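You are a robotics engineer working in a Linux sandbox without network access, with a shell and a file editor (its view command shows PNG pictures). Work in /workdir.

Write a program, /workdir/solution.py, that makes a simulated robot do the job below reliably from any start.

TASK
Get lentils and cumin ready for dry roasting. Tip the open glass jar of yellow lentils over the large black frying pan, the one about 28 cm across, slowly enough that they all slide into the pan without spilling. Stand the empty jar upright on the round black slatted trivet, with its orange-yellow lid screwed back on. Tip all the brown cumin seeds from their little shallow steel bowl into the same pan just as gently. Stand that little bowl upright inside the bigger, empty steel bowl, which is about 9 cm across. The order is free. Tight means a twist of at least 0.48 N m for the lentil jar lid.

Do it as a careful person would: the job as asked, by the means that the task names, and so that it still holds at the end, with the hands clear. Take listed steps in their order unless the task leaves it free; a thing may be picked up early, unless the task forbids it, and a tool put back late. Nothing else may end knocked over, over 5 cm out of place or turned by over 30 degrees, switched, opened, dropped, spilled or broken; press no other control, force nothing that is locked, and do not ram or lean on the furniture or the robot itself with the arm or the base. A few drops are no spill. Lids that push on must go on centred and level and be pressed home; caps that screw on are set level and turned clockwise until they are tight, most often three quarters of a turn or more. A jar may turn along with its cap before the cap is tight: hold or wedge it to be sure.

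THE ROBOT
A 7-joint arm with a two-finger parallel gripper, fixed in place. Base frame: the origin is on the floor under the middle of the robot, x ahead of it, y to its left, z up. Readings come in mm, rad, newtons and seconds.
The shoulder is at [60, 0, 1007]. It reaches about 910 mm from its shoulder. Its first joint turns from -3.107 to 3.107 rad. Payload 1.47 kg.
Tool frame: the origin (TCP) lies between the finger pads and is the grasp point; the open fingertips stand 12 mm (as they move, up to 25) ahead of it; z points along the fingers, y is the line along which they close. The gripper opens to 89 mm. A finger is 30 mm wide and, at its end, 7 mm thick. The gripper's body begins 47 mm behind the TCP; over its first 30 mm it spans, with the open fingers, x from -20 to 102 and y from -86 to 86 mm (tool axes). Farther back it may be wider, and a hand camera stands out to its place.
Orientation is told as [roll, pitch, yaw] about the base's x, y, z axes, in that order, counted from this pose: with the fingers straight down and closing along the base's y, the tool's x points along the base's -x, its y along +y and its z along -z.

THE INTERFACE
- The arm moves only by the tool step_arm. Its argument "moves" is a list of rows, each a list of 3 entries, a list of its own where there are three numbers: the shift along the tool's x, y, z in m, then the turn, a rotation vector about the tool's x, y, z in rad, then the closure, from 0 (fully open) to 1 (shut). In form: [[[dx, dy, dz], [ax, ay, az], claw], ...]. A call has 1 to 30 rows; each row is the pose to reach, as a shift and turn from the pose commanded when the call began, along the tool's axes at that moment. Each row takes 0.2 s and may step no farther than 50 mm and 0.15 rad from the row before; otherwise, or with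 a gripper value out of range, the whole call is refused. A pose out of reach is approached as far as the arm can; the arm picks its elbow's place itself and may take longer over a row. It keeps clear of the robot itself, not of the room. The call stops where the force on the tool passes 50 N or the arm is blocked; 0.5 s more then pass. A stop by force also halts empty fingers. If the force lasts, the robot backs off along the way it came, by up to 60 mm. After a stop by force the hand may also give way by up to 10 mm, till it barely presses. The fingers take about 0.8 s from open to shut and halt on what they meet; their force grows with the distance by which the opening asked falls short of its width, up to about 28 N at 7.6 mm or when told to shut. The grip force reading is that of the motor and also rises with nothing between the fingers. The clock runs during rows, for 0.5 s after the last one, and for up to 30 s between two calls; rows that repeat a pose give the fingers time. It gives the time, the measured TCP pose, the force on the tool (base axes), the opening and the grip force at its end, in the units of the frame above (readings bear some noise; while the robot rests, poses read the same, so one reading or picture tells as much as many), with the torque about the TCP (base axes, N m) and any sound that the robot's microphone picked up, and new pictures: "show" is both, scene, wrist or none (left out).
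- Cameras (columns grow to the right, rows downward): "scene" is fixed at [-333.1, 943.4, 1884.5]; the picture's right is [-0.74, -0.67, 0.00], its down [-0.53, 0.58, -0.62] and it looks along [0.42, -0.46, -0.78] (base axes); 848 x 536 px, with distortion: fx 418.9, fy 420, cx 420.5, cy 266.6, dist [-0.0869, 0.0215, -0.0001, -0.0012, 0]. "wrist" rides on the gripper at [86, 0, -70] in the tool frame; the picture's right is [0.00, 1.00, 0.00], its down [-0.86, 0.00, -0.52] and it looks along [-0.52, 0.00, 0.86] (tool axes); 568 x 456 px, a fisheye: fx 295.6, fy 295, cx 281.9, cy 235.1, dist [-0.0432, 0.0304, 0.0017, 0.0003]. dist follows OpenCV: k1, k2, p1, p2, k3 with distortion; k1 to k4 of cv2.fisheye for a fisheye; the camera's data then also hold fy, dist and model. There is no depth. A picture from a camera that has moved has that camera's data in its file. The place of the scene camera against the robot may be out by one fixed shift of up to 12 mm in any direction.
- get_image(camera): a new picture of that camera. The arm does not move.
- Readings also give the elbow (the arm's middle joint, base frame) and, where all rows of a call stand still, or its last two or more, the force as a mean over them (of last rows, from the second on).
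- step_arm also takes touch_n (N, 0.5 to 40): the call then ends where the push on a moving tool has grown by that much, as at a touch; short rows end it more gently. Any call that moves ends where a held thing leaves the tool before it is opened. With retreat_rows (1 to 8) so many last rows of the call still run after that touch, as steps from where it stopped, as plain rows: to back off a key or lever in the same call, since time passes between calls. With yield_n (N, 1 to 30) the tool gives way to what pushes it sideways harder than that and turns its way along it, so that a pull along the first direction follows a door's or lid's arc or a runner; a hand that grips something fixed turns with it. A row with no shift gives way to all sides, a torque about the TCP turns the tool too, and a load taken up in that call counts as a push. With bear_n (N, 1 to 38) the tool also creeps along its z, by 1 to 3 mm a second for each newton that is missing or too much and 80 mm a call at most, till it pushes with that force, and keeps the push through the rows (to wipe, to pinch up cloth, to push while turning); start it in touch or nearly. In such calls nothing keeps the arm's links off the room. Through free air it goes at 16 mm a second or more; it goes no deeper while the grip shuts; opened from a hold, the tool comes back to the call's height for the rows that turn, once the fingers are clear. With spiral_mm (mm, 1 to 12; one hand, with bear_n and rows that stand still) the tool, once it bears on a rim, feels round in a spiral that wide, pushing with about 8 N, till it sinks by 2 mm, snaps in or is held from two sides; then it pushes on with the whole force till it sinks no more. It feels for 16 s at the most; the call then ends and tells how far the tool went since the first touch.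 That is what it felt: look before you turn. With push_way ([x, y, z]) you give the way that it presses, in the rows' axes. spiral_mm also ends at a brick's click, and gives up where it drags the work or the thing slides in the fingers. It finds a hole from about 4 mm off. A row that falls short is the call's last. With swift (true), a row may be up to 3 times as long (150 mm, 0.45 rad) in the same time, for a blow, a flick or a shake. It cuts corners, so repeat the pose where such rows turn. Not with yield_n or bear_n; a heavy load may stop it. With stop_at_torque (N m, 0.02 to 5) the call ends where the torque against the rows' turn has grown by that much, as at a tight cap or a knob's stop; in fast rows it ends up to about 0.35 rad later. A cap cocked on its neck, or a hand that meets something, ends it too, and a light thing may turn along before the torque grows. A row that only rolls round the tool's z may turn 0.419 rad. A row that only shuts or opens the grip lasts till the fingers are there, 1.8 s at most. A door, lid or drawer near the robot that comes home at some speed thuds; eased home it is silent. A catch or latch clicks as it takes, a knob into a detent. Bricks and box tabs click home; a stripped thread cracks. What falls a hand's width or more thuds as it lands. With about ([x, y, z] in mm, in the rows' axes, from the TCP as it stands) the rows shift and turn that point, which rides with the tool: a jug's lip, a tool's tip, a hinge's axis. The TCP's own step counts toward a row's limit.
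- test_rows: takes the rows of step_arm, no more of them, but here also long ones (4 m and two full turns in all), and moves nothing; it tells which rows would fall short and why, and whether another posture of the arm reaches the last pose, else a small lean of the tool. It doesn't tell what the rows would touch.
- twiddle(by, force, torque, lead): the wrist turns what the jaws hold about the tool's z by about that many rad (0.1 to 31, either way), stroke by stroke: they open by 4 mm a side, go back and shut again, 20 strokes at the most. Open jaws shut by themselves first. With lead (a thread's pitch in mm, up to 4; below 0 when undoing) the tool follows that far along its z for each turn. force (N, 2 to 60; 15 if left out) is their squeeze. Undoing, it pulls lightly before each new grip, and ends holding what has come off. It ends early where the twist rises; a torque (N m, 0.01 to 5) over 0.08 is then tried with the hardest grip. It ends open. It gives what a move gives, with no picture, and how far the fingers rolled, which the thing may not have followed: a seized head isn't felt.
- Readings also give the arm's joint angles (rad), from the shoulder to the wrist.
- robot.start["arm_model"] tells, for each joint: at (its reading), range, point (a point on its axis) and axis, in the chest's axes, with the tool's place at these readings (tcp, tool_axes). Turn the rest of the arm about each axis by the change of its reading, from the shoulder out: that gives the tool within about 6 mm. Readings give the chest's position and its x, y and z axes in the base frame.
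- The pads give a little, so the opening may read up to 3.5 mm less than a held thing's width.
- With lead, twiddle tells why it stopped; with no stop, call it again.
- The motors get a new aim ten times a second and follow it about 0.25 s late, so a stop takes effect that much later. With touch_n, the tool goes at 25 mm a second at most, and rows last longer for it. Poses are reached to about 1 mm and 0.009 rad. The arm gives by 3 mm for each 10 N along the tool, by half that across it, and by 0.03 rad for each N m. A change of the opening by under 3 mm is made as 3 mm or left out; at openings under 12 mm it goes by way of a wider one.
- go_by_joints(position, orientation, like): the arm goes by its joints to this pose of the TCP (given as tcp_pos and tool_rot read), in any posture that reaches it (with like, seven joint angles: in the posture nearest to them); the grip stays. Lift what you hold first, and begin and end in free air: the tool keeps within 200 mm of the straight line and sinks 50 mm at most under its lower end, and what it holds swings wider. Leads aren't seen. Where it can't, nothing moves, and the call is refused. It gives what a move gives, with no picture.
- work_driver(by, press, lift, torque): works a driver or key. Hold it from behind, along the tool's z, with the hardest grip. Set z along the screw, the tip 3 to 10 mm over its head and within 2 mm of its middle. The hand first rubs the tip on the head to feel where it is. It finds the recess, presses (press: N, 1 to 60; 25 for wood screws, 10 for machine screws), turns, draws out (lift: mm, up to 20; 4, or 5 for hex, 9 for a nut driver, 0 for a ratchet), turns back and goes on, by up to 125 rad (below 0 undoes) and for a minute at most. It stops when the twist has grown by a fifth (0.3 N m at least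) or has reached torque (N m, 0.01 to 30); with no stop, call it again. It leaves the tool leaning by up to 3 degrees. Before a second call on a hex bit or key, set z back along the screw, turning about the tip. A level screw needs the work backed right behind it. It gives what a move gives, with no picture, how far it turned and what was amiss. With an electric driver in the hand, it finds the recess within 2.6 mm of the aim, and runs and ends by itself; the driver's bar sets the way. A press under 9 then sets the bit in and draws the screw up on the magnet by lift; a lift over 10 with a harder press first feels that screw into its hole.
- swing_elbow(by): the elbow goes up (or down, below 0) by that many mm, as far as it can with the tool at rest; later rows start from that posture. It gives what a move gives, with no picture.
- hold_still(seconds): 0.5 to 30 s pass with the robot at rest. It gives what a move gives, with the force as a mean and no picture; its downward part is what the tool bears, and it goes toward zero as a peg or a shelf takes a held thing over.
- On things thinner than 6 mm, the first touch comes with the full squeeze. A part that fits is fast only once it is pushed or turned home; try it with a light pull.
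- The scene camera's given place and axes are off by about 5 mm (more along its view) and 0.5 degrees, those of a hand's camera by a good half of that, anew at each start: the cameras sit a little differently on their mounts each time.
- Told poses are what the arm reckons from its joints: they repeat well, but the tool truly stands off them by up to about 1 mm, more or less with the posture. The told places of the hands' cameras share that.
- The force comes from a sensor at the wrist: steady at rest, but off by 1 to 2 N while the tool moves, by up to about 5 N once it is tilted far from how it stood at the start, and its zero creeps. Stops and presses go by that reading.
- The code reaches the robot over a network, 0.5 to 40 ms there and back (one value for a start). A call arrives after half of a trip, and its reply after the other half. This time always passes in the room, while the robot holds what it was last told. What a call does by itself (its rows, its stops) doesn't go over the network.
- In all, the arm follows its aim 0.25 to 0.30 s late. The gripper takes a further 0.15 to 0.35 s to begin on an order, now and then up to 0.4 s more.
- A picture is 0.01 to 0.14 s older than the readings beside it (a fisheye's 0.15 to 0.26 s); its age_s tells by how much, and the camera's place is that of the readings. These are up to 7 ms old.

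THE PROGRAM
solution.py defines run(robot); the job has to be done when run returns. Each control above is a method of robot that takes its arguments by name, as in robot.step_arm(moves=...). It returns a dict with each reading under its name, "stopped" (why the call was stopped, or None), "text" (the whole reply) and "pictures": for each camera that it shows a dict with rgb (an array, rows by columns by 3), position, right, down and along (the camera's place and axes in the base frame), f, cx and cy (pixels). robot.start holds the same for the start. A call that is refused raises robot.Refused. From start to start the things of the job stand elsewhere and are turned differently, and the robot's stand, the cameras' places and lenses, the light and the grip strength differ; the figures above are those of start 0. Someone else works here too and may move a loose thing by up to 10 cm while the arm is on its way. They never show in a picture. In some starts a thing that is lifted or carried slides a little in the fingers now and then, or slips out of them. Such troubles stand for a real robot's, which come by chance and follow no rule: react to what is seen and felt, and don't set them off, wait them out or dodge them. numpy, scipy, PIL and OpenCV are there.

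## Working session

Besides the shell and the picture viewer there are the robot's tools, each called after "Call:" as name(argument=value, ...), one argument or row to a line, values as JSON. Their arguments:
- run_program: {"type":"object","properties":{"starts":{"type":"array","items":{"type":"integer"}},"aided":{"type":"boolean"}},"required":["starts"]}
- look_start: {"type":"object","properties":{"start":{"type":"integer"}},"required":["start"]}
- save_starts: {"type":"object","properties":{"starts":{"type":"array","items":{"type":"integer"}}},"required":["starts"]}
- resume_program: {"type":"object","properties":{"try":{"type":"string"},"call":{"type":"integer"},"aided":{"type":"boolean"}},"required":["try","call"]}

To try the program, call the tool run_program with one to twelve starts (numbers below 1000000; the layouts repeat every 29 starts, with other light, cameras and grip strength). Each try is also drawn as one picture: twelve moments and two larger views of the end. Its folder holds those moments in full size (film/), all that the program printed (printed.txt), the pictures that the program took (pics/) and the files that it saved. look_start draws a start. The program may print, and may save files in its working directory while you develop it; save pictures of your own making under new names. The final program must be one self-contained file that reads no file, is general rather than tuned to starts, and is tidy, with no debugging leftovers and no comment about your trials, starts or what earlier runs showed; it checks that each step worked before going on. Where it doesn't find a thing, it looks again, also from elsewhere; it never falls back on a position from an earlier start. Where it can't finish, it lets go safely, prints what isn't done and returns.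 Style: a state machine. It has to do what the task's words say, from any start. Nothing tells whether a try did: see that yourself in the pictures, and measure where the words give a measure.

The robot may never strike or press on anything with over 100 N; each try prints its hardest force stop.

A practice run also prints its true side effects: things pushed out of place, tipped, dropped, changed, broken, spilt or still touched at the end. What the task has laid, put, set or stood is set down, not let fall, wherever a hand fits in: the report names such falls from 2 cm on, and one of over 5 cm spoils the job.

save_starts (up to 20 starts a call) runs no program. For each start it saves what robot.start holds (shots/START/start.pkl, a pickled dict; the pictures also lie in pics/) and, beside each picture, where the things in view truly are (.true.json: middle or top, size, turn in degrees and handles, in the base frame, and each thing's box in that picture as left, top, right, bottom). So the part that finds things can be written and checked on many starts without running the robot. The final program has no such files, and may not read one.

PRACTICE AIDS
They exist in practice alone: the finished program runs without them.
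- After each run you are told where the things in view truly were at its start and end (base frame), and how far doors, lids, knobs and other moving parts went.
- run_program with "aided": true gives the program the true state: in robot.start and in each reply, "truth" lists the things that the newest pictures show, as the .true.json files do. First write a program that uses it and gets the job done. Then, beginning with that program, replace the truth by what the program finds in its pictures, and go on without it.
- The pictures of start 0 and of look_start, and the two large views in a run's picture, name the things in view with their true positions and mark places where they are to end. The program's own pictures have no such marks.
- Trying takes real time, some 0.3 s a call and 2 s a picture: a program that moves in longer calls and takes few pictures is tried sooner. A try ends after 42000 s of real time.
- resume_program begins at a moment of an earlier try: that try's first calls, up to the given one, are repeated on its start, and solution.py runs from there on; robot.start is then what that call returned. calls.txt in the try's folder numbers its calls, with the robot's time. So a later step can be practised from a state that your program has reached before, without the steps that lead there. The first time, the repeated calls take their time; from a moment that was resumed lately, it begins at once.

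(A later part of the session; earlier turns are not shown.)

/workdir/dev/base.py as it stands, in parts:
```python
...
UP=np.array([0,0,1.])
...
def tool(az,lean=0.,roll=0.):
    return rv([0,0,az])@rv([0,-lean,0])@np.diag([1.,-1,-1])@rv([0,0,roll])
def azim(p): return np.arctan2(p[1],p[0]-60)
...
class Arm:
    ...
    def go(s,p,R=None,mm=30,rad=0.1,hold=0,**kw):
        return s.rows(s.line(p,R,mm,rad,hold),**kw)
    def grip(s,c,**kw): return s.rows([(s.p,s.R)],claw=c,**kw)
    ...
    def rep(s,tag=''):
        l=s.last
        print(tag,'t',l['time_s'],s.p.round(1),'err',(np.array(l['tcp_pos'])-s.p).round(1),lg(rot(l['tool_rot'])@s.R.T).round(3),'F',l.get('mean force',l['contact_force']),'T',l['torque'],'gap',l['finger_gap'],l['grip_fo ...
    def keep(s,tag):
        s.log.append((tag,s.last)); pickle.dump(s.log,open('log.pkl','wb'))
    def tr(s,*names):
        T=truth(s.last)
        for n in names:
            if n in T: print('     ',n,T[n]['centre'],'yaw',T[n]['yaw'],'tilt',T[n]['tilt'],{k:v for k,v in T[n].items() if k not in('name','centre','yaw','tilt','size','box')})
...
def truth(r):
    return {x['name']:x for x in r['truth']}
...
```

View /workdir/view/a.png

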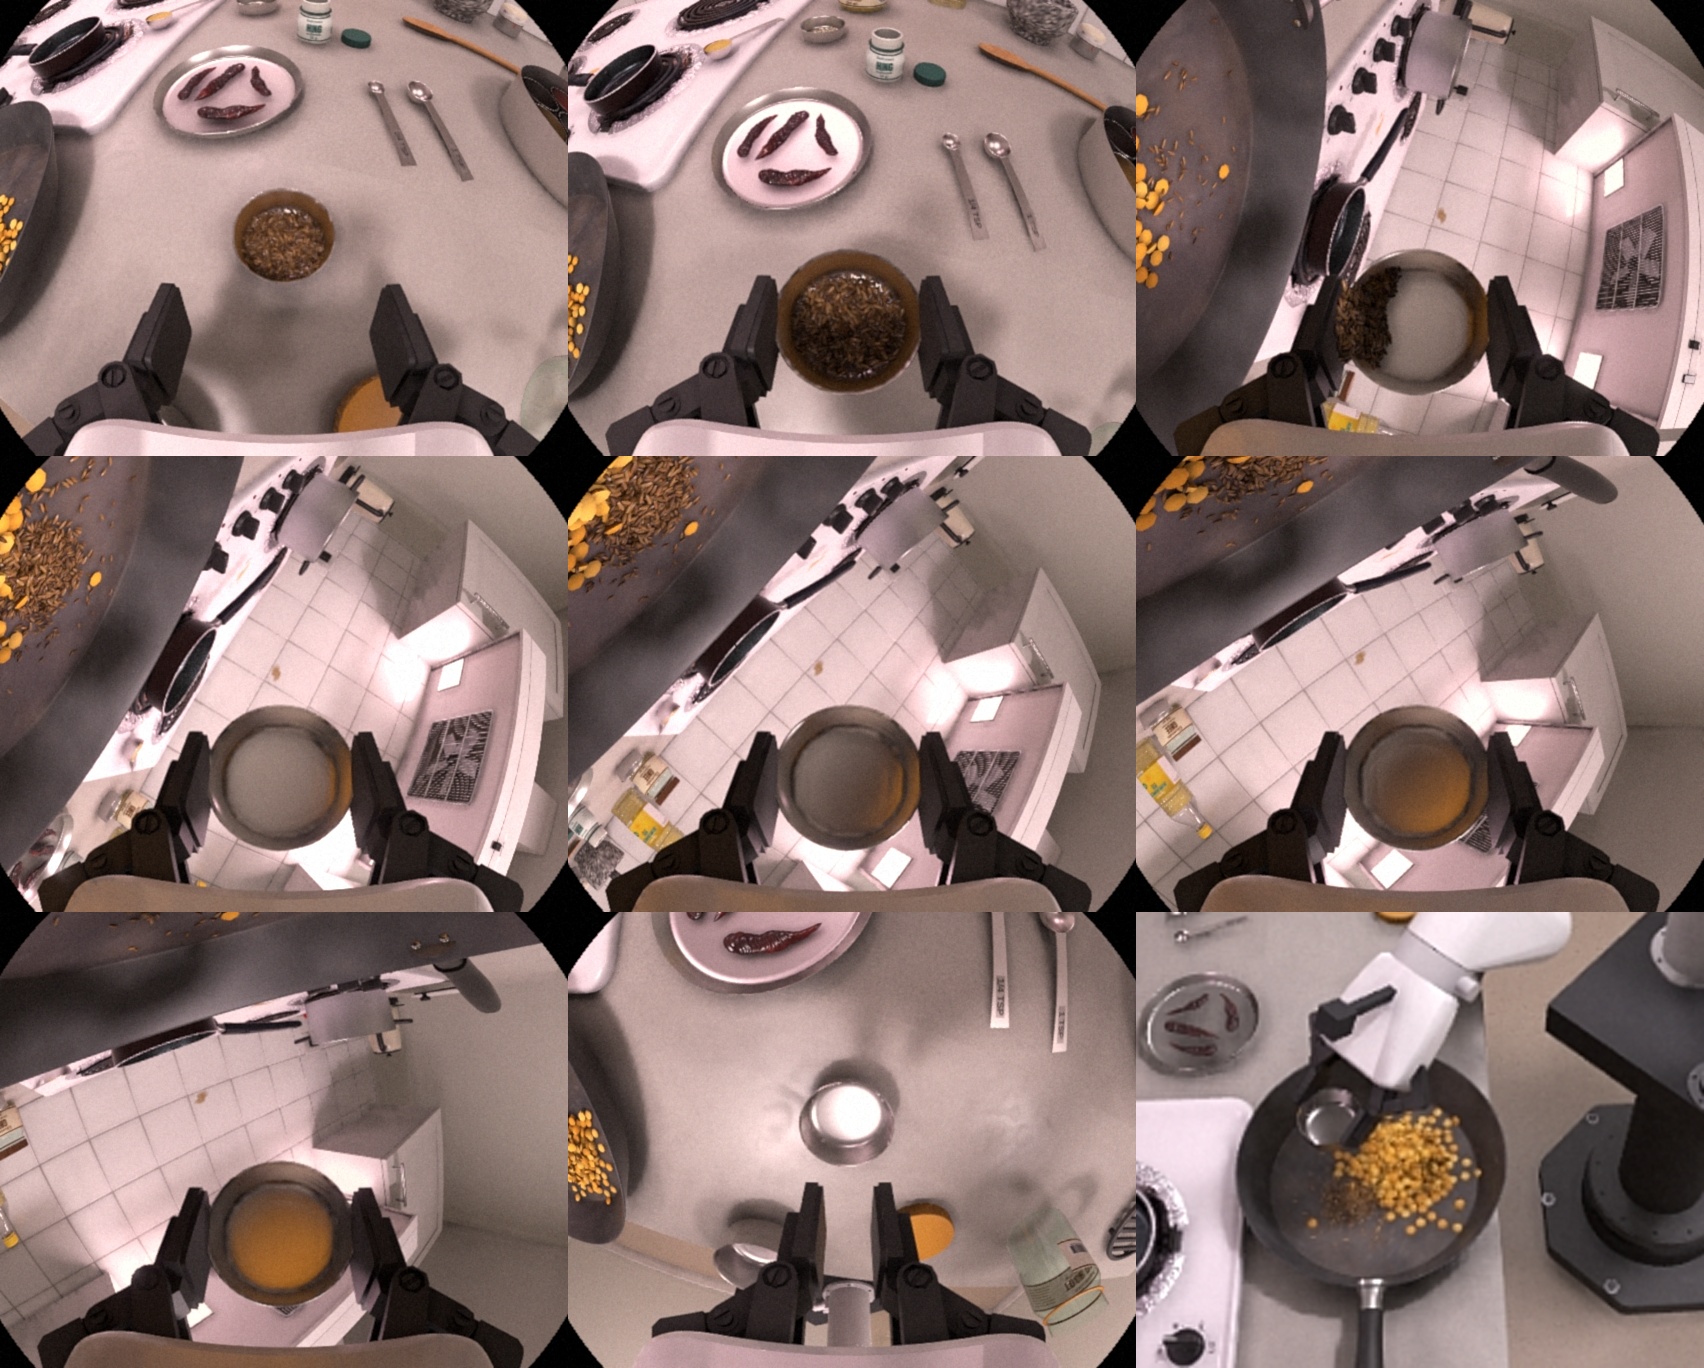

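```bash
cd /workdir; ls; ls dev runs; cat dev/base.py
```

```text
dev
pics
runs
shots
solution.py
start0
view
dev:
base.py
e1.py
e10.py
e11.py
e2.py
e3.py
e4.py
e5.py
e6.py
e7.py
e8.py
e9.py
layout.py
mont.py

runs:
003_start0
004_start0
005_start0
006_start0
007_start0
008_start0
009_start0
010_start0
011_start0
012_start0
013_start0
014_start0
015_start0
import numpy as np, cv2, pickle
from scipy.spatial.transform import Rotation as Rot
np.set_printoptions(suppress=True,linewidth=200)
D=np.radians
R0=np.diag([-1.,1.,-1.])
UP=np.array([0,0,1.])
def rot(rpy): return Rot.from_euler('xyz',rpy).as_matrix()@R0
def rpy_of(R): return Rot.from_matrix(R@R0.T).as_euler('xyz')
def rv(v): return Rot.from_rotvec(v).as_matrix()
def lg(R): return Rot.from_matrix(R).as_rotvec()
def tool(az,lean=0.,roll=0.):
    return rv([0,0,az])@rv([0,-lean,0])@np.diag([1.,-1,-1])@rv([0,0,roll])
def azim(p): return np.arctan2(p[1],p[0]-60)
def hdir(a): return np.array([np.cos(a),np.sin(a),0])
class Kin:
    def __init__(s,start):
        m=start['arm_model']; s.at=np.array(m['at']); s.rng=np.array(m['range'])
        o=np.array(start['chest position']); C=np.array(start['chest axes']).T
        s.pt=np.array(m['point'])@C.T+o; s.ax=np.array(m['axis'])@C.T; s.ax/=np.linalg.norm(s.ax,axis=1)[:,None]
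        s.tcp=C@m['tcp']+o; s.R=Rot.from_matrix(C@np.array(m['tool_axes']).T).as_matrix()
    def fk(s,q):
        R=np.eye(3);t=np.zeros(3);P=[];A=[]
        Rs=Rot.from_rotvec(s.ax*(np.array(q)-s.at)[:,None]).as_matrix()
        for i in range(7):
            P.append(R@s.pt[i]+t);A.append(R@s.ax[i])
            t=t+R@(s.pt[i]-Rs[i]@s.pt[i]); R=R@Rs[i]
        return R@s.tcp+t,R@s.R,np.array(P),np.array(A)
    def ik(s,p,R,q0,pull=0.1):
        q=np.array(q0,float)
        for it in range(100):
            t,Rt,P,A=s.fk(q)
            e=np.r_[(p-t)/300,lg(R@Rt.T)]
            J=np.vstack([np.cross(A,t-P).T/300,A.T])
            Ji=J.T@np.linalg.inv(J@J.T+1e-3*np.eye(6))
            g=np.zeros(7); g[2]=-q[2]
            d=Ji@e+(pull if it<70 else 0)*(np.eye(7)-Ji@J)@g
            q=np.clip(q+d*min(1,0.3/np.abs(d).max()),s.rng[:,0],s.rng[:,1])
        return q,np.linalg.norm(e)
class Arm:
    def __init__(s,robot):
        s.r=robot; s.last=robot.start; s.sync(); s.claw=0.; s.log=[]
        s.k=Kin(robot.start) if 'arm_model' in robot.start else None
    def sync(s):
        s.p=np.array(s.last['tcp_pos'],float); s.R=rot(s.last['tool_rot'])
    def rows(s,poses,claw=None,**kw):
        if claw is not None: s.claw=claw
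        for i in range(0,len(poses),30):
            ch=poses[i:i+30]
            mv=[[(s.R.T@(p-s.p)/1000).tolist(),lg(s.R.T@R).tolist(),s.claw] for p,R in ch]
            k=dict(kw)
            if i+30<len(poses): k.pop('show',None)
            s.last=s.r.step_arm(moves=mv,**k)
            s.p,s.R=ch[-1]
            ex=[l for l in s.last['text'].split('\n') if l.split(':')[0] not in STD]
            if ex: print('   >>',[e[:300] for e in ex])
            if s.last['stopped'] or np.linalg.norm(s.p-s.last['tcp_pos'])>20:
                print('   resync',s.last['stopped'],(s.last['tcp_pos']-s.p).round(1)); s.sync(); break
        return s.last
    def line(s,p,R=None,mm=30,rad=0.1,hold=0):
        p=np.array(p,float); R=s.R if R is None else R
        w=lg(s.R.T@R)
        n=int(max(1,np.ceil(np.linalg.norm(p-s.p)/mm),np.ceil(np.linalg.norm(w)/rad)))
        return [(s.p+(p-s.p)*k/n,s.R@rv(w*k/n)) for k in range(1,n+1)]+[(p,R)]*hold
    def go(s,p,R=None,mm=30,rad=0.1,hold=0,**kw):
        return s.rows(s.line(p,R,mm,rad,hold),**kw)
    def grip(s,c,**kw): return s.rows([(s.p,s.R)],claw=c,**kw)
    def joints(s,p,R,like):
        s.last=s.r.go_by_joints(position=list(map(float,p)),orientation=rpy_of(R).tolist(),like=list(map(float,like)))
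        s.p=np.array(p,float);s.R=R
    def rep(s,tag=''):
        l=s.last
        print(tag,'t',l['time_s'],s.p.round(1),'err',(np.array(l['tcp_pos'])-s.p).round(1),lg(rot(l['tool_rot'])@s.R.T).round(3),'F',l.get('mean force',l['contact_force']),'T',l['torque'],'gap',l['finger_gap'],l['grip_force'],'q',np.round(l['joint angles'],2).tolist())
    def keep(s,tag):
        s.log.append((tag,s.last)); pickle.dump(s.log,open('log.pkl','wb'))
    def tr(s,*names):
        T=truth(s.last)
        for n in names:
            if n in T: print('     ',n,T[n]['centre'],'yaw',T[n]['yaw'],'tilt',T[n]['tilt'],{k:v for k,v in T[n].items() if k not in('name','centre','yaw','tilt','size','box')})
STD={'time_s','tcp_pos','tool_rot','contact_force','mean force','torque','finger_gap','grip_force','joint angles','elbow','chest position','chest axes','truth',"joints allow a turn about the tool's z of"}
def truth(r):
    return {x['name']:x for x in r['truth']}
def st(a,tag):
    l=a.last;T=truth(l)
    print(tag,np.round(l['tcp_pos'],1),'F',l.get('mean force',l['contact_force']),'T',l['torque'],'gap',l['finger_gap'],'jar',T['lentil jar']['centre'],T['lentil jar']['yaw'],T['lentil jar']['tilt'],'rel',(T['lentil jar']['yaw']-T['lentil jar lid']['yaw'])%360, T['trivet']['yaw'] if 'trivet' in T else '')
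def rel(a,dp=(0,0,0),dw=(0,0,0),n=2,hold=2,**kw):
    R=rot(a.last['tool_rot'])
    mv=[[(R.T@np.array(dp)/1000*min(k,n)/n).tolist(),(R.T@np.array(dw)*min(k,n)/n).tolist(),float(a.claw)] for k in range(1,n+hold+1)]
    a.last=a.r.step_arm(moves=mv,**kw)
    if a.last['stopped']: print('  STOP',a.last['stopped'][:150])
def F(a): return np.array(a.last.get('mean force',a.last['contact_force']))
def s2(a,tag):
    l=a.last;T=truth(l)
    print(tag,np.round(l['tcp_pos'],1),'F',F(a).round(1),'T',l['torque'],'gap',l['finger_gap'],l['grip_force'],'jar',T['lentil jar']['yaw'],'rel',(T['lentil jar']['yaw']-T['lentil jar lid']['yaw'])%360)
```

```bash
cd /workdir; cat dev/e1.py dev/e2.py dev/e3.py 2>/dev/null; echo ------; cat dev/e10.py; echo -----; cat dev/e11.py; cat dev/layout.py; cat dev/mont.py
```

```text
def run(robot):
    print(robot.start['truth'])
    T=truth(robot.start)
    a=Arm(robot)
    for name,h in (('lentil jar',1100),('lentil jar lid',1000),('cumin bowl',990),('steel serving bowl',1010)):
        c=np.array(T[name]['centre'])
        az=np.arctan2(c[1],c[0]-60)
        a.go([a.p[0],a.p[1],1130])
        a.go([c[0],c[1],1130],tool(az),hold=1); a.rep(name)
        a.go([c[0],c[1],h],hold=2,show='wrist'); a.rep(name); a.keep(name)
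    print(a.last['text'])
    a.go([a.p[0],a.p[1],1130])
    # side views
    for name,az,z,d in (('lentil jar',0.9,1000,90),('cumin bowl',1.0,1000,40),('steel serving bowl',0.9,1000,20)):
        c=np.array(T[name]['centre'])
        R=tool(az+np.pi,-0.6)
        p=np.array([c[0]-d*np.cos(az),c[1]-d*np.sin(az),z])
        print(robot.test_rows(moves=[[(a.R.T@(p-a.p)/1000).tolist(),Rot.from_matrix(a.R.T@R).as_rotvec().tolist(),0]]))
    c=np.array(T['frying pan']['centre'])
    a.go([70,600,1130],tool(1.5),hold=2,show='both'); a.rep('pan'); a.keep('pan')
    for cl in (0.12,0.3,0.6,1.0):
        a.rows([(a.p,a.R)],claw=cl,show='wrist'); a.rep('claw %s'%cl); a.keep('claw')
def run(robot):
    T=truth(robot.start)
    a=Arm(robot)
    c=np.array(T['lentil jar']['centre']); az=azim(c)
    p=np.array([60,0,1200])+420*hdir(az)
    a.joints(p,tool(az),[az,0,0,1.4,0,1.7,0]); a.rep('home')
    lean=D(72); R=tool(az,lean)
    g=np.array([c[0],c[1],915+72.])
    a.go(g-hdir(az)*110+UP*150,R,hold=1); a.rep('pre')
    a.go(g-hdir(az)*110,R,hold=2,show='both'); a.rep('pre2'); a.keep('jarside')
    a.go(g-hdir(az)*55,R,hold=2,show='wrist'); a.rep('pre3'); a.keep('jarside')
    a.go(g,R,mm=10,hold=2,show='wrist'); a.rep('at'); a.keep('jarside')
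    a.grip(1.); a.rep('grip')
    a.go(g+UP*80,mm=10,hold=3,show='both'); a.rep('lift'); a.keep('held'); a.tr('lentil jar')
    pn=T['frying pan']; pc=np.array(pn['centre'])-88*hdir(D(pn['yaw'])); pc[2]=915
    paz=azim(pc)
    # jar in tool frame
    axis=R.T@UP; mouth=axis*(123-72)
    a.go(pc+UP*160+hdir(paz+np.pi/2)*-40,tool(paz,lean),hold=2,show='both'); a.rep('over'); a.keep('over')
    p0=a.p.copy()
    for r0,r1 in ((0,60),(60,80),(80,95),(95,110),(110,125),(125,140),(140,155)):
        ps=[]
        for r in np.arange(r0+1.5,r1+.1,1.5) if r0 else np.arange(5,61,5):
            Rr=tool(paz,lean+D(8)*min(1,r/100),-D(r))
            ps.append((p0-UP*30*min(1,r/90),Rr))
        a.rows(ps+ps[-1:]*3,show='both'); a.rep('roll %d tilt %.0f'%(r1,np.degrees(np.arccos((a.R@axis)[2])))); a.keep('pour'); a.tr('lentil jar')
def run(robot):
    a=Arm(robot); a.claw=1.
    lean=D(72); paz=azim([70,637])
    p0=a.p.copy()
    a.rows([(p0+UP*min(50,155-r),tool(paz,lean+D(8)*min(1,r/100),-D(r))) for r in np.arange(150,-1,-7.5)]); a.rep('upright')
    c=np.array([450,240,915+72.]); az=azim(c); R=tool(az,lean)
    a.go(c+UP*80,R); a.go(c+UP*8,hold=3); a.rep('above')
    a.go(c-UP*6,mm=2,touch_n=3); a.rep('down'); a.tr('lentil jar')
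    a.grip(0.); a.rep('open')
    a.go(a.p-a.R[:,2]*70); a.go(a.p+UP*100)
    l=np.array([332,332,915.]); laz=azim(l)
    a.go(l+UP*200,tool(laz),hold=1); a.rep('over lid')
    a.go(l+UP*80,hold=2,show='wrist'); a.keep('lid'); a.tr('lentil jar','lentil jar lid')
    a.go(l+UP*20.5,mm=10,hold=2,show='wrist'); a.keep('lid')
    a.grip(1.); a.rep('lid grip')
    a.go(l+UP*190,hold=2,show='wrist'); a.rep('lid up'); a.keep('lidheld');a.tr('lentil jar','lentil jar lid')
    j=np.array(truth(a.last)['lentil jar']['centre']) if 'lentil jar' in truth(a.last) else c
    a.go([j[0],j[1],915+190],tool(az,0,-D(120)),hold=2,show='wrist'); a.rep('over jar'); a.keep('lidheld');a.tr('lentil jar','lentil jar lid')
    a.go([j[0],j[1],915+152],hold=3,show='wrist'); a.rep('over jar'); a.keep('lidheld');a.tr('lentil jar','lentil jar lid')
    a.go([j[0],j[1],915+122],mm=2,touch_n=4,show='wrist'); a.rep('touch'); a.keep('lidheld');a.tr('lentil jar','lentil jar lid')
    a.rows([(a.p,a.R)]*6,bear_n=10); a.rep('bear'); a.sync(); a.tr('lentil jar','lentil jar lid')
    for k in range(8):
        a.go(a.p,a.R@rv([0,0,D(30)]),rad=0.06,hold=2,bear_n=12,stop_at_torque=0.7,show='wrist'); a.rep('turn %d'%k); a.sync(); a.tr('lentil jar','lentil jar lid')
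        if a.last['stopped']: break
------
def run(robot):
    a=Arm(robot); a.claw=1.
    rel(a,(0,0,8)); a.claw=0; rel(a); rel(a,(0,0,35)); a.sync()
    az=azim(a.p)
    for gap in (18,32):
        j=np.array(truth(a.last)['lentil jar lid']['centre'])
        a.go([j[0],j[1],1075],tool(az,0,-D(20)),rad=0.14,hold=3,claw=1-gap/89); s2(a,'above')
        f0=F(a); t0=np.array(a.last['torque'])
        rel(a,(0,0,-16),n=8,hold=0,touch_n=4)
        def step(N,turn=0,**kw):
            a.claw=1-min(a.last['finger_gap']+0.9,45)/89
            f=F(a)-f0; t=np.array(a.last['torque'])-t0
            dz=np.clip((N-f[2])*.6,-5,5)
            rel(a,np.array([f[0]*.3,f[1]*.3,-dz]),(t[0]*.02,t[1]*.02,-turn),**kw)
        for k in range(7):
            step(45,n=1,hold=1); s2(a,'p')
        for k in range(5):
            step(45,D(5),n=1,hold=0); s2(a,'t')
        rel(a,(0,0,40)); rel(a,(0,0,10)); a.sync()
-----
def run(robot):
    a=Arm(robot); a.claw=0.
    c=np.array([337,468,915.]); az=azim(c); lean=D(55); R=tool(az,lean)
    a.go(a.p+UP*60)
    a.go(c+UP*200-hdir(az)*60,R); a.rep('over')
    g=c+UP*27.5-hdir(az)*8
    a.go(g-R[:,2]*70,hold=2,show='wrist',claw=1-80/89); a.keep('cumin')
    a.go(g,mm=8,hold=2,show='both'); a.keep('cumin'); a.rep('at')
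    a.grip(1.); a.rep('grip'); a.tr('cumin bowl')
    a.go(g+UP*60,mm=10,hold=2,show='wrist'); a.rep('lift'); a.tr('cumin bowl'); a.keep('cuminheld')
    pc=np.array([70,637,915.]); paz=azim(pc); axis=R.T@UP
    a.go(pc+UP*150+hdir(paz)*20+hdir(paz+np.pi/2)*-20,tool(paz,lean),hold=2); a.rep('over')
    p0=a.p.copy()
    for r0,r1 in ((0,90),(90,105),(105,120),(120,135),(135,150),(150,165)):
        ps=[]
        for r in np.arange(r0+1.5,r1+.1,1.5) if r0 else np.arange(3,91,3):
            Rr=tool(paz,lean+D(25)*min(1,r/90),-D(r))
            ps.append((p0,Rr))
        a.rows(ps+ps[-1:]*3,show='wrist'); a.rep('roll %d tilt %.0f'%(r1,np.degrees(np.arccos((a.R@axis)[2])))); a.keep('pour'); a.tr('cumin bowl')
    a.rows([(p0,tool(paz,lean+D(25)*min(1,r/90),-D(r))) for r in np.arange(159,-1,-6.6)],show='both'); a.rep('upright')
    a.go(g+UP*100,R); a.go(g+UP*6,hold=3); a.go(g-UP*5,mm=2,touch_n=3); a.rep('down'); a.tr('cumin bowl')
    a.grip(1-80/89); a.go(a.p-R[:,2]*60); a.tr('cumin bowl')
    a.go(c+UP*120,tool(az),hold=2,show='wrist',claw=1-20/89); a.keep('cumin'); a.tr('cumin bowl'); a.rep('top')
import pickle,json,numpy as np
for s in range(29):
    d=pickle.load(open(f'shots/{s}/start.pkl','rb'))
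    T={}
    for ss in (s,s+29):
      for c in('scene','wrist'):
        try:
            for x in json.load(open(f'shots/{ss}/pics/000_{c}.true.json'))['things']: T[x['name']]=x
        except Exception as e: pass
    p=T['frying pan']; a=np.radians(p['yaw']); u=np.array([np.cos(a),np.sin(a)]); v=np.array([u[1],-u[0]])
    c=np.array(p['centre'][:2])-88*u
    f=lambda q:'(%4d,%4d)'%((np.array(q[:2])-c)@u,(np.array(q[:2])-c)@v)
    print(s,p['yaw'],'pan r=%d'%np.hypot(*(c-[60,0])),'shoulder',f([60,0]),*[n[:9]+f(T[n]['centre']) for n in ['lentil jar','lentil jar lid','cumin bowl','steel serving bowl','trivet','round spice box','chilli plate'] if n in T], d['joint angles'])
import sys,cv2,numpy as np
def mont(files,out,cols,scale=1.0):
    ims=[cv2.imread(f) for f in files]
    ims=[cv2.resize(i,None,fx=scale,fy=scale,interpolation=cv2.INTER_AREA if scale<1 else cv2.INTER_CUBIC) for i in ims]
    h=max(i.shape[0] for i in ims);w=max(i.shape[1] for i in ims)
    rows=(len(ims)+cols-1)//cols
    M=np.zeros((rows*h,cols*w,3),np.uint8)
    for k,i in enumerate(ims):
        M[k//cols*h:k//cols*h+i.shape[0],k%cols*w:k%cols*w+i.shape[1]]=i
    cv2.imwrite(out,M)
if __name__=='__main__':
    mont(sys.argv[4:],sys.argv[1],int(sys.argv[2]),float(sys.argv[3]))
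```

```bash
cd /workdir; python3 dev/layout.py; ls shots/0/pics; cat shots/0/pics/000_scene.true.json | head -c 5000
```

```text
0 135.0 pan r=636 shoulder (-443,-457) lentil ja(-551,  81) lentil ja(-400, -30) cumin bow(-307,  69) steel ser(-259, -89) trivet(-795,  38) [1.246, -0.476, -0.466, 1.372, -0.257, 2.187, -2.466]
1 90.0 pan r=666 shoulder (-500,-439) lentil ja(-538, -94) lentil ja(-400, -29) cumin bow(-530,  12) steel ser(-290, -42) trivet(-829,   7) [0.946, -0.4, 0.007, 1.51, 0.005, 2.032, -2.187]
2 135.0 pan r=706 shoulder (-492,-506) lentil ja(-602, 100) cumin bow(-402,  81) steel ser(-278, -50) trivet(-871,  24) [1.234, -0.546, -0.422, 1.543, -0.246, 2.091, -2.398]
3 135.0 pan r=638 shoulder (-491,-407) lentil ja(-462,  70) lentil ja(-399, -30) cumin bow(-233,  89) steel ser(-237, -68) trivet(-801,  42) [1.246, -0.293, 0.002, 1.328, 0.0, 2.107, -1.895]
4 135.0 pan r=672 shoulder (-492,-457) lentil ja(-555, -22) lentil ja(-399, -29) cumin bow(-377,  67) steel ser(-264, -67) trivet(-737,  19) [1.323, -0.806, -0.524, 1.791, -0.417, 2.049, -2.4]
5 135.0 pan r=706 shoulder (-492,-506) lentil ja(-505,  59) lentil ja(-399, -29) cumin bow(-393,  65) steel ser(-254,  57) trivet(-835,  22) [1.751, -0.148, 0.003, 1.475, 0.002, 1.817, -1.386]
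6 135.0 pan r=706 shoulder (-492,-506) lentil ja(-540, -71) lentil ja(-399, -29) cumin bow(-359, 103) steel ser(-242, -44) trivet(-869, -11) [0.648, -0.105, 0.012, 1.429, 0.002, 1.815, -2.482]
7 90.0 pan r=629 shoulder (-450,-440) lentil ja(-542, -76) lentil ja(-400, -29) cumin bow(-360,  93) steel ser(-250,  -4) trivet(-831, -11) [1.946, -1.086, -0.634, 1.555, -0.855, 2.374, -2.218]
8 135.0 pan r=672 shoulder (-492,-457) lentil ja(-505, -36) lentil ja(-399, -29) cumin bow(-231,  63) steel ser(-283, -70) trivet(-720,   0) [1.714, -0.155, 0.009, 1.48, 0.002, 1.815, -1.419]
9 135.0 pan r=706 shoulder (-491,-507) lentil ja(-549,  34) lentil ja(-399, -30) cumin bow(-200,  70) steel ser(-209, -38) trivet(-736,   5) [1.583, -0.141, 0.01, 1.466, 0.0, 1.815, -1.548]
10 135.0 pan r=672 shoulder (-492,-457) lentil ja(-517, -78) lentil ja(-399, -29) cumin bow(-483,  74) steel ser(-221,  47) trivet(-833,  23) [1.754, -0.15, -0.009, 1.477, -0.002, 1.815, -1.396]
11 90.0 pan r=634 shoulder (-500,-389) lentil ja(-519,  32) cumin bow(-337, 112) steel ser(-291, -27) trivet(-772,  33) [-0.686, -0.374, 0.11, 1.375, 0.047, 2.138, 2.585]
12 135.0 pan r=743 shoulder (-542,-507) lentil ja(-534,  71) cumin bow(-309,  39) steel ser(-286, -67) trivet(-723,  20) [2.065, -0.991, -0.696, 1.576, -0.773, 2.264, -2.063]
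13 135.0 pan r=672 shoulder (-492,-457) lentil ja(-557,  26) lentil ja(-399, -29) cumin bow(-242,  55) steel ser(-259, -55) trivet(-756,  -5) [1.26, -0.257, 0.017, 1.253, 0.003, 2.145, -1.864]
14 135.0 pan r=673 shoulder (-442,-507) lentil ja(-533, 101) lentil ja(-399, -29) cumin bow(-388,  96) steel ser(-252, -65) trivet(-884, -14) [0.723, -0.159, -0.002, 1.485, 0.0, 1.812, -2.419]
15 135.0 pan r=706 shoulder (-492,-506) lentil ja(-567,  34) lentil ja(-399, -29) cumin bow(-252, -81) steel ser(-221,  37) trivet(-760,  29) [1.389, -0.22, 0.016, 1.543, 0.0, 1.817, -1.742]
16 135.0 pan r=673 shoulder (-442,-507) lentil ja(-382,  94) cumin bow(-255,  69) steel ser(-293, -69) trivet(-841, -12) [1.461, -0.476, -0.731, 1.351, -0.368, 2.124, -2.553]
17 135.0 pan r=672 shoulder (-492,-457) lentil ja(-518,  67) lentil ja(-399, -29) cumin bow(-312,  70) steel ser(-230, -70) trivet(-819,  38) [1.89, -0.216, -0.143, 1.442, -0.033, 1.916, -1.401]
18 135.0 pan r=601 shoulder (-442,-407) lentil ja(-511,  70) lentil ja(-399, -29) cumin bow(-284,  78) steel ser(-254, -77) trivet(-785,  33) [1.018, -0.297, -0.307, 1.492, -0.094, 1.932, -2.454]
19 90.0 pan r=595 shoulder (-450,-390) lentil ja(-519, -51) lentil ja(-400, -29) cumin bow(-364, 102) steel ser(-210, -17) trivet(-853,   8) [1.183, -0.464, -0.447, 1.372, -0.236, 2.178, -2.499]
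20 135.0 pan r=706 shoulder (-492,-506) lentil ja(-506,  71) cumin bow(-310,  72) steel ser(-247, -45) trivet(-771,   1) [1.51, -0.593, -0.552, 1.412, -0.375, 2.218, -2.334]
21 135.0 pan r=709 shoulder (-542,-457) lentil ja(-442,  65) lentil ja(-399, -30) cumin bow(-317,  77) steel ser(-270, -61) trivet(-731,  36) [0.962, -0.424, -0.187, 1.48, -0.087, 2.079, -2.395]
22 135.0 pan r=636 shoulder (-443,-457) lentil ja(-542, -10) lentil ja(-400, -30) cumin bow(-301,  78) steel ser(-280, -81) trivet(-899,  22) [1.236, -0.361, 0.037, 1.491, 0.014, 2.011, -1.866]
23 135.0 pan r=672 shoulder (-492,-457) lentil ja(-503, -82) lentil ja(-399, -29) cumin bow(-409,  74) steel ser(-217,  16) trivet(-732,   7) [1.346, -0.175, 0.264, 1.494, 0.045, 1.817, -1.525]
24 135.0 pan r=636 shoulder (-443,-457) lentil ja(-476,  74) lentil ja(-400, -30) cumin bow(-344,  94) steel ser(-213,  19) trivet(-760,   1) [1.047, -0.161, 0.026, 1.299, 0.005, 2.004, -2.066]
25 135.0 pan r=709 shoulder (-542,-457) lentil ja(-563,  79) lentil ja(-399, -30) cumin bow(-302,  31) steel ser(-281, -79) trivet(-752,  31) chilli pl(-213, 210) [1.293, -0.112, 0.0, 1.436, 0.0, 1.815, -1.848]
26 135.0 pan r=709 shoulder (-542,-457) lentil ja(-509,  61) lentil ja(-399, -29) cumin bow(-366,  72) steel ser(-226, -82) trivet(-899,  -9) [1.744, -0.131, 0.012, 1.454, 0.003, 1.815, -1.384]
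27 135.0 pan r=709 shoulder (-542,-457) lentil ja(-431, 102) lentil ja(-399, -29) cumin bow(-247,  77) steel ser(-236, -79) trivet(-882,  16) [1.749, -0.099, 0.023, 1.344, 0.002, 1.895, -1.37]
28 135.0 pan r=638 shoulder (-491,-407) lentil ja(-513, -60) lentil ja(-399, -30) cumin bow(-320,  83) steel ser(-294, -27) trivet(-833,  -3) round spi(-614, 280) [0.728, -0.178, 0.007, 1.506, 0.002, 1.815, -2.407]
000_scene.json
000_scene.png
000_scene.true.json
000_wrist.json
000_wrist.png
000_wrist.true.json
{"time_s": 0.0, "things": [{"name": "lentil jar", "centre": [518.0, 304.0, 976.0], "size": [78.0, 78.0, 123.0], "yaw": 55.0, "tilt": 0, "foot_top_z": [915.0, 1038.0], "box": [352, 160, 379, 202]}, {"name": "frying pan", "centre": [8.0, 699.0, 958.0], "size": [456.0, 280.0, 86.0], "yaw": 135.0, "tilt": 0, "foot_top_z": [915.0, 1001.0], "handles": [[-105.0, 811.0, 979.0]], "box": [331, 286, 445, 467]}, {"name": "trivet", "centre": [660.0, 101.0, 924.0], "size": [180.0, 180.0, 18.0], "yaw": 138.0, "tilt": 0, "foot_top_z": [915.0, 933.0], "box": [356, 134, 405, 165]}, {"name": "cumin bowl", "centre": [337.0, 468.0, 926.0], "size": [62.0, 62.0, 22.0], "yaw": -135.0, "tilt": 0, "foot_top_z": [915.0, 937.0], "box": [356, 239, 377, 258]}, {"name": "steel serving bowl", "centre": [191.0, 390.0, 935.0], "size": [88.0, 88.0, 40.0], "yaw": 42.0, "tilt": 0, "foot_top_z": [915.0, 955.0], "box": [405, 241, 436, 271]}, {"name": "lentil jar lid", "centre": [332.0, 332.0, 922.0], "size": [69.0, 68.0, 15.0], "yaw": -45.0, "tilt": 0, "foot_top_z": [915.0, 930.0], "box": [389, 216, 411, 235]}]}
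```

View /workdir/start0/pics/000_scene.png

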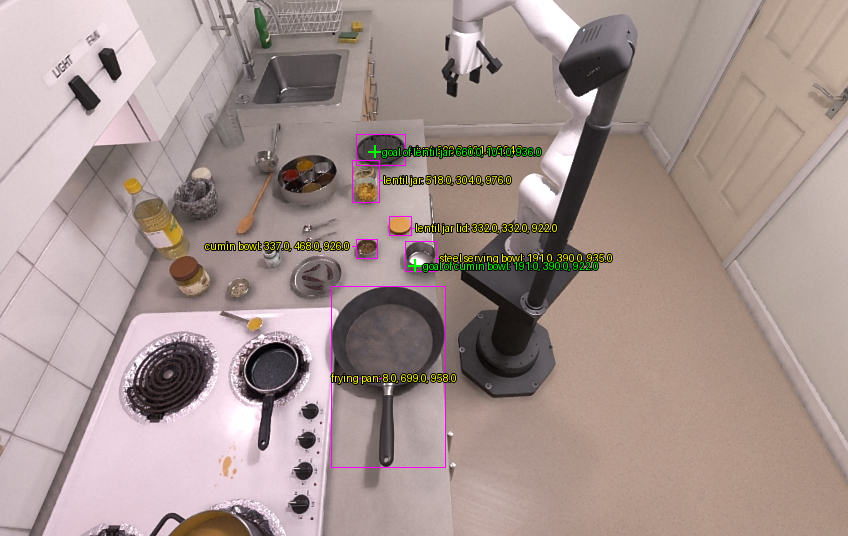

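```bash
cd /workdir; cat > dev/e12.py <<'EOF'
def run(robot):
    a=Arm(robot); a.claw=1-20/89
    c=np.array(truth(a.last)['cumin bowl']['centre']); c[2]=915; az=azim(c); R=tool(az)
    a.go(c+UP*50,R,hold=3); a.rep('above')
    a.go(c+UP*20,mm=2,touch_n=3); a.rep('floor'); a.tr('cumin bowl')
    a.go(a.p+UP*3,hold=1,show='wrist'); a.keep('in')
    for g in (30,34,38,42,46,50):
        a.grip(1-g/89); a.rep('gap %d'%g); a.tr('cumin bowl')
    a.go(a.p+UP*60,mm=5,hold=2,show='wrist'); a.rep('lift'); a.tr('cumin bowl'); a.keep('lift')
EOF
cat dev/base.py dev/e12.py > solution.py
```

```text
(no output)
```

Call:
resume_program(
  try="runs/015_start0",
  call=43,
  aided=true,
)

```text
start 0: the program ran to its end; ended at 133 s after 10 calls; force stops 0; side effects: cumin bowl is still touched; picture: runs/016_start0/film.png
truly, at the start (base frame, mm): lentil jar middle [518.0, 304.0, 976.0], turned 55.0 degrees; frying pan middle [8.0, 699.0, 958.0], turned 135.0 degrees; trivet middle [660.0, 101.0, 924.0], turned 138.0 degrees; cumin bowl middle [337.0, 468.0, 926.0], turned -135.0 degrees; steel serving bowl middle [191.0, 390.0, 935.0], turned 42.0 degrees; lentil jar lid middle [332.0, 332.0, 922.0], turned -45.0 degrees
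truly, at the end (base frame, mm): lentil jar middle [449.0, 240.0, 976.0], turned 52.0 degrees; frying pan middle [8.0, 699.0, 958.0], turned 135.0 degrees; trivet middle [660.0, 101.0, 924.0], turned 138.0 degrees; cumin bowl middle [336.0, 470.0, 988.0], turned -136.0 degrees; steel serving bowl middle [191.0, 390.0, 935.0], turned 42.0 degrees; dried chilli middle [359.0, 597.0, 922.0], turned -31.0 degrees; lentil jar lid middle [332.0, 332.0, 922.0], turned -45.0 degrees; quarter teaspoon middle [482.0, 523.0, 916.0], turned -113.0 degrees; dried chilli middle [402.0, 627.0, 922.0], turned 73.0 degrees; chilli plate middle [371.0, 633.0, 923.0], turned -45.0 degrees; dried chilli middle [370.0, 646.0, 923.0], turned -149.0 degrees; dried chilli middle [349.0, 663.0, 922.0], turned 35.0 degrees; measuring teaspoon middle [524.0, 494.0, 917.0], turned -107.0 degrees; hing pot middle [509.0, 686.0, 943.0], turned -37.0 degrees; hing pot lid middle [554.0, 658.0, 921.0], turned -45.0 degrees; ground coriander cup middle [647.0, 430.0, 937.0], turned -45.0 degrees
truly, parts that move: top right drawer unit pan drawer slides from 0 (shut) to 475 (open) mm: 0 at the start, 0 to 0 on the way, 0 at the end; front right knob turns from 0 (shut) to 180 (open) degrees: 0 at the start, 0 to 0 on the way, 0 at the end; front right coil turns from 0 (shut) to 100 (open) degrees: -0 at the start, -0 to -0 on the way, -0 at the end; back right knob turns from 0 (shut) to 180 (open) degrees: 0 at the start, 0 to 0 on the way, 0 at the end; back left knob turns from 0 (shut) to 180 (open) degrees: 0 at the start, 0 to 0 on the way, 0 at the end
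0.24, 1.74, -0.06, 1.15, 0.04]
   >> ["stopped in row 12: the force on the tool changed by as much as was asked; the commanded pose now lies on the row's line, as far along as the tool got"]
   resync stopped in row 12: the force on the tool changed by as much as was asked; the commanded pose now lies on the row's line, as far along as the tool got [-0.2  0.7  9.1]
floor t 122.3 [335.8 469.7 944.1] err [0. 0. 0.] [0. 0. 0.] F [-0.5, -0.7, 0.5] T [0.05, -0.04, 0.01] gap 20.0 0.1 q [0.83, 0.27, 0.24, 1.78, -0.07, 1.1, 0.05]
      cumin bowl [336.0, 469.0, 926.0] yaw -135.0 tilt 0 {'foot_top_z': [915.0, 937.0]}
gap 30 t 124.4 [335.8 469.7 947.1] err [0.1 0.  0.5] [ 0.001 -0.001 -0.   ] F [-0.61, -0.31, -0.29] T [0.05, -0.07, 0.01] gap 29.6 0.1 q [0.83, 0.27, 0.24, 1.77, -0.07, 1.11, 0.05]
      cumin bowl [336.0, 470.0, 926.0] yaw -135.0 tilt 0 {'foot_top_z': [915.0, 937.0]}
gap 34 t 125.4 [335.8 469.7 947.1] err [0.1 0.1 0.5] [ 0.001 -0.001 -0.   ] F [-0.65, -0.3, -0.31] T [0.05, -0.08, 0.0] gap 33.5 0.1 q [0.83, 0.27, 0.24, 1.77, -0.07, 1.11, 0.05]
      cumin bowl [336.0, 470.0, 926.0] yaw -135.0 tilt 0 {'foot_top_z': [915.0, 937.0]}
gap 38 t 126.3 [335.8 469.7 947.1] err [0.1 0.  0.4] [ 0.001 -0.001 -0.   ] F [-0.64, -0.36, -0.35] T [0.06, -0.07, 0.01] gap 37.7 0.0 q [0.83, 0.27, 0.24, 1.77, -0.07, 1.11, 0.05]
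      cumin bowl [336.0, 470.0, 926.0] yaw -135.0 tilt 1 {'foot_top_z': [915.0, 938.0]}
gap 42 t 127.3 [335.8 469.7 947.1] err [0.1 0.  0.3] [ 0.001 -0.001 -0.   ] F [-0.66, -0.32, -0.41] T [0.06, -0.1, 0.0] gap 41.6 0.1 q [0.83, 0.27, 0.24, 1.77, -0.07, 1.11, 0.05]
      cumin bowl [336.0, 470.0, 927.0] yaw -135.0 tilt 1 {'foot_top_z': [915.0, 938.0]}
gap 46 t 128.2 [335.8 469.7 947.1] err [0.1 0.  0.2] [ 0.001 -0.001 -0.   ] F [-0.64, -0.28, -0.46] T [0.05, -0.07, 0.01] gap 46.0 0.0 q [0.83, 0.27, 0.24, 1.77, -0.07, 1.11, 0.05]
      cumin bowl [336.0, 470.0, 927.0] yaw -135.0 tilt 1 {'foot_top_z': [916.0, 939.0]}
gap 50 t 129.5 [335.8 469.7 947.1] err [0.1 0.  0.1] [ 0.001 -0.001 -0.   ] F [-0.65, -0.28, -0.47] T [0.04, -0.08, 0.01] gap 50.7 0.0 q [0.83, 0.27, 0.24, 1.77, -0.07, 1.11, 0.05]
      cumin bowl [336.0, 470.0, 928.0] yaw -136.0 tilt 0 {'foot_top_z': [917.0, 939.0]}
lift t 132.9 [ 335.8  469.7 1007.1] err [-0.3 -0.1  0.4] [ 0.001 -0.001 -0.   ] F [-0.43, -0.38, -0.29] T [0.06, -0.05, 0.02] gap 50.7 0.1 q [0.82, 0.23, 0.25, 1.64, -0.06, 1.27, 0.04]
      cumin bowl [336.0, 470.0, 988.0] yaw -136.0 tilt 1 {'foot_top_z': [977.0, 1000.0]}
```

```bash
cd /workdir; ls runs/016_start0/pics; cat runs/016_start0/calls.txt | tail -12; python3 dev/mont.py view/m.png 2 1.3 $(ls runs/016_start0/pics/*wrist.png | tail -2)
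```

```text
063_wrist.json
063_wrist.png
067_wrist.json
067_wrist.png
075_wrist.json
075_wrist.png
42 114.6 s step_arm
43 117.5 s step_arm
44 119.3 s step_arm
45 122.3 s step_arm
46 123.2 s step_arm
47 124.4 s step_arm
48 125.4 s step_arm
49 126.3 s step_arm
50 127.3 s step_arm
51 128.2 s step_arm
52 129.5 s step_arm
53 132.9 s step_arm
```

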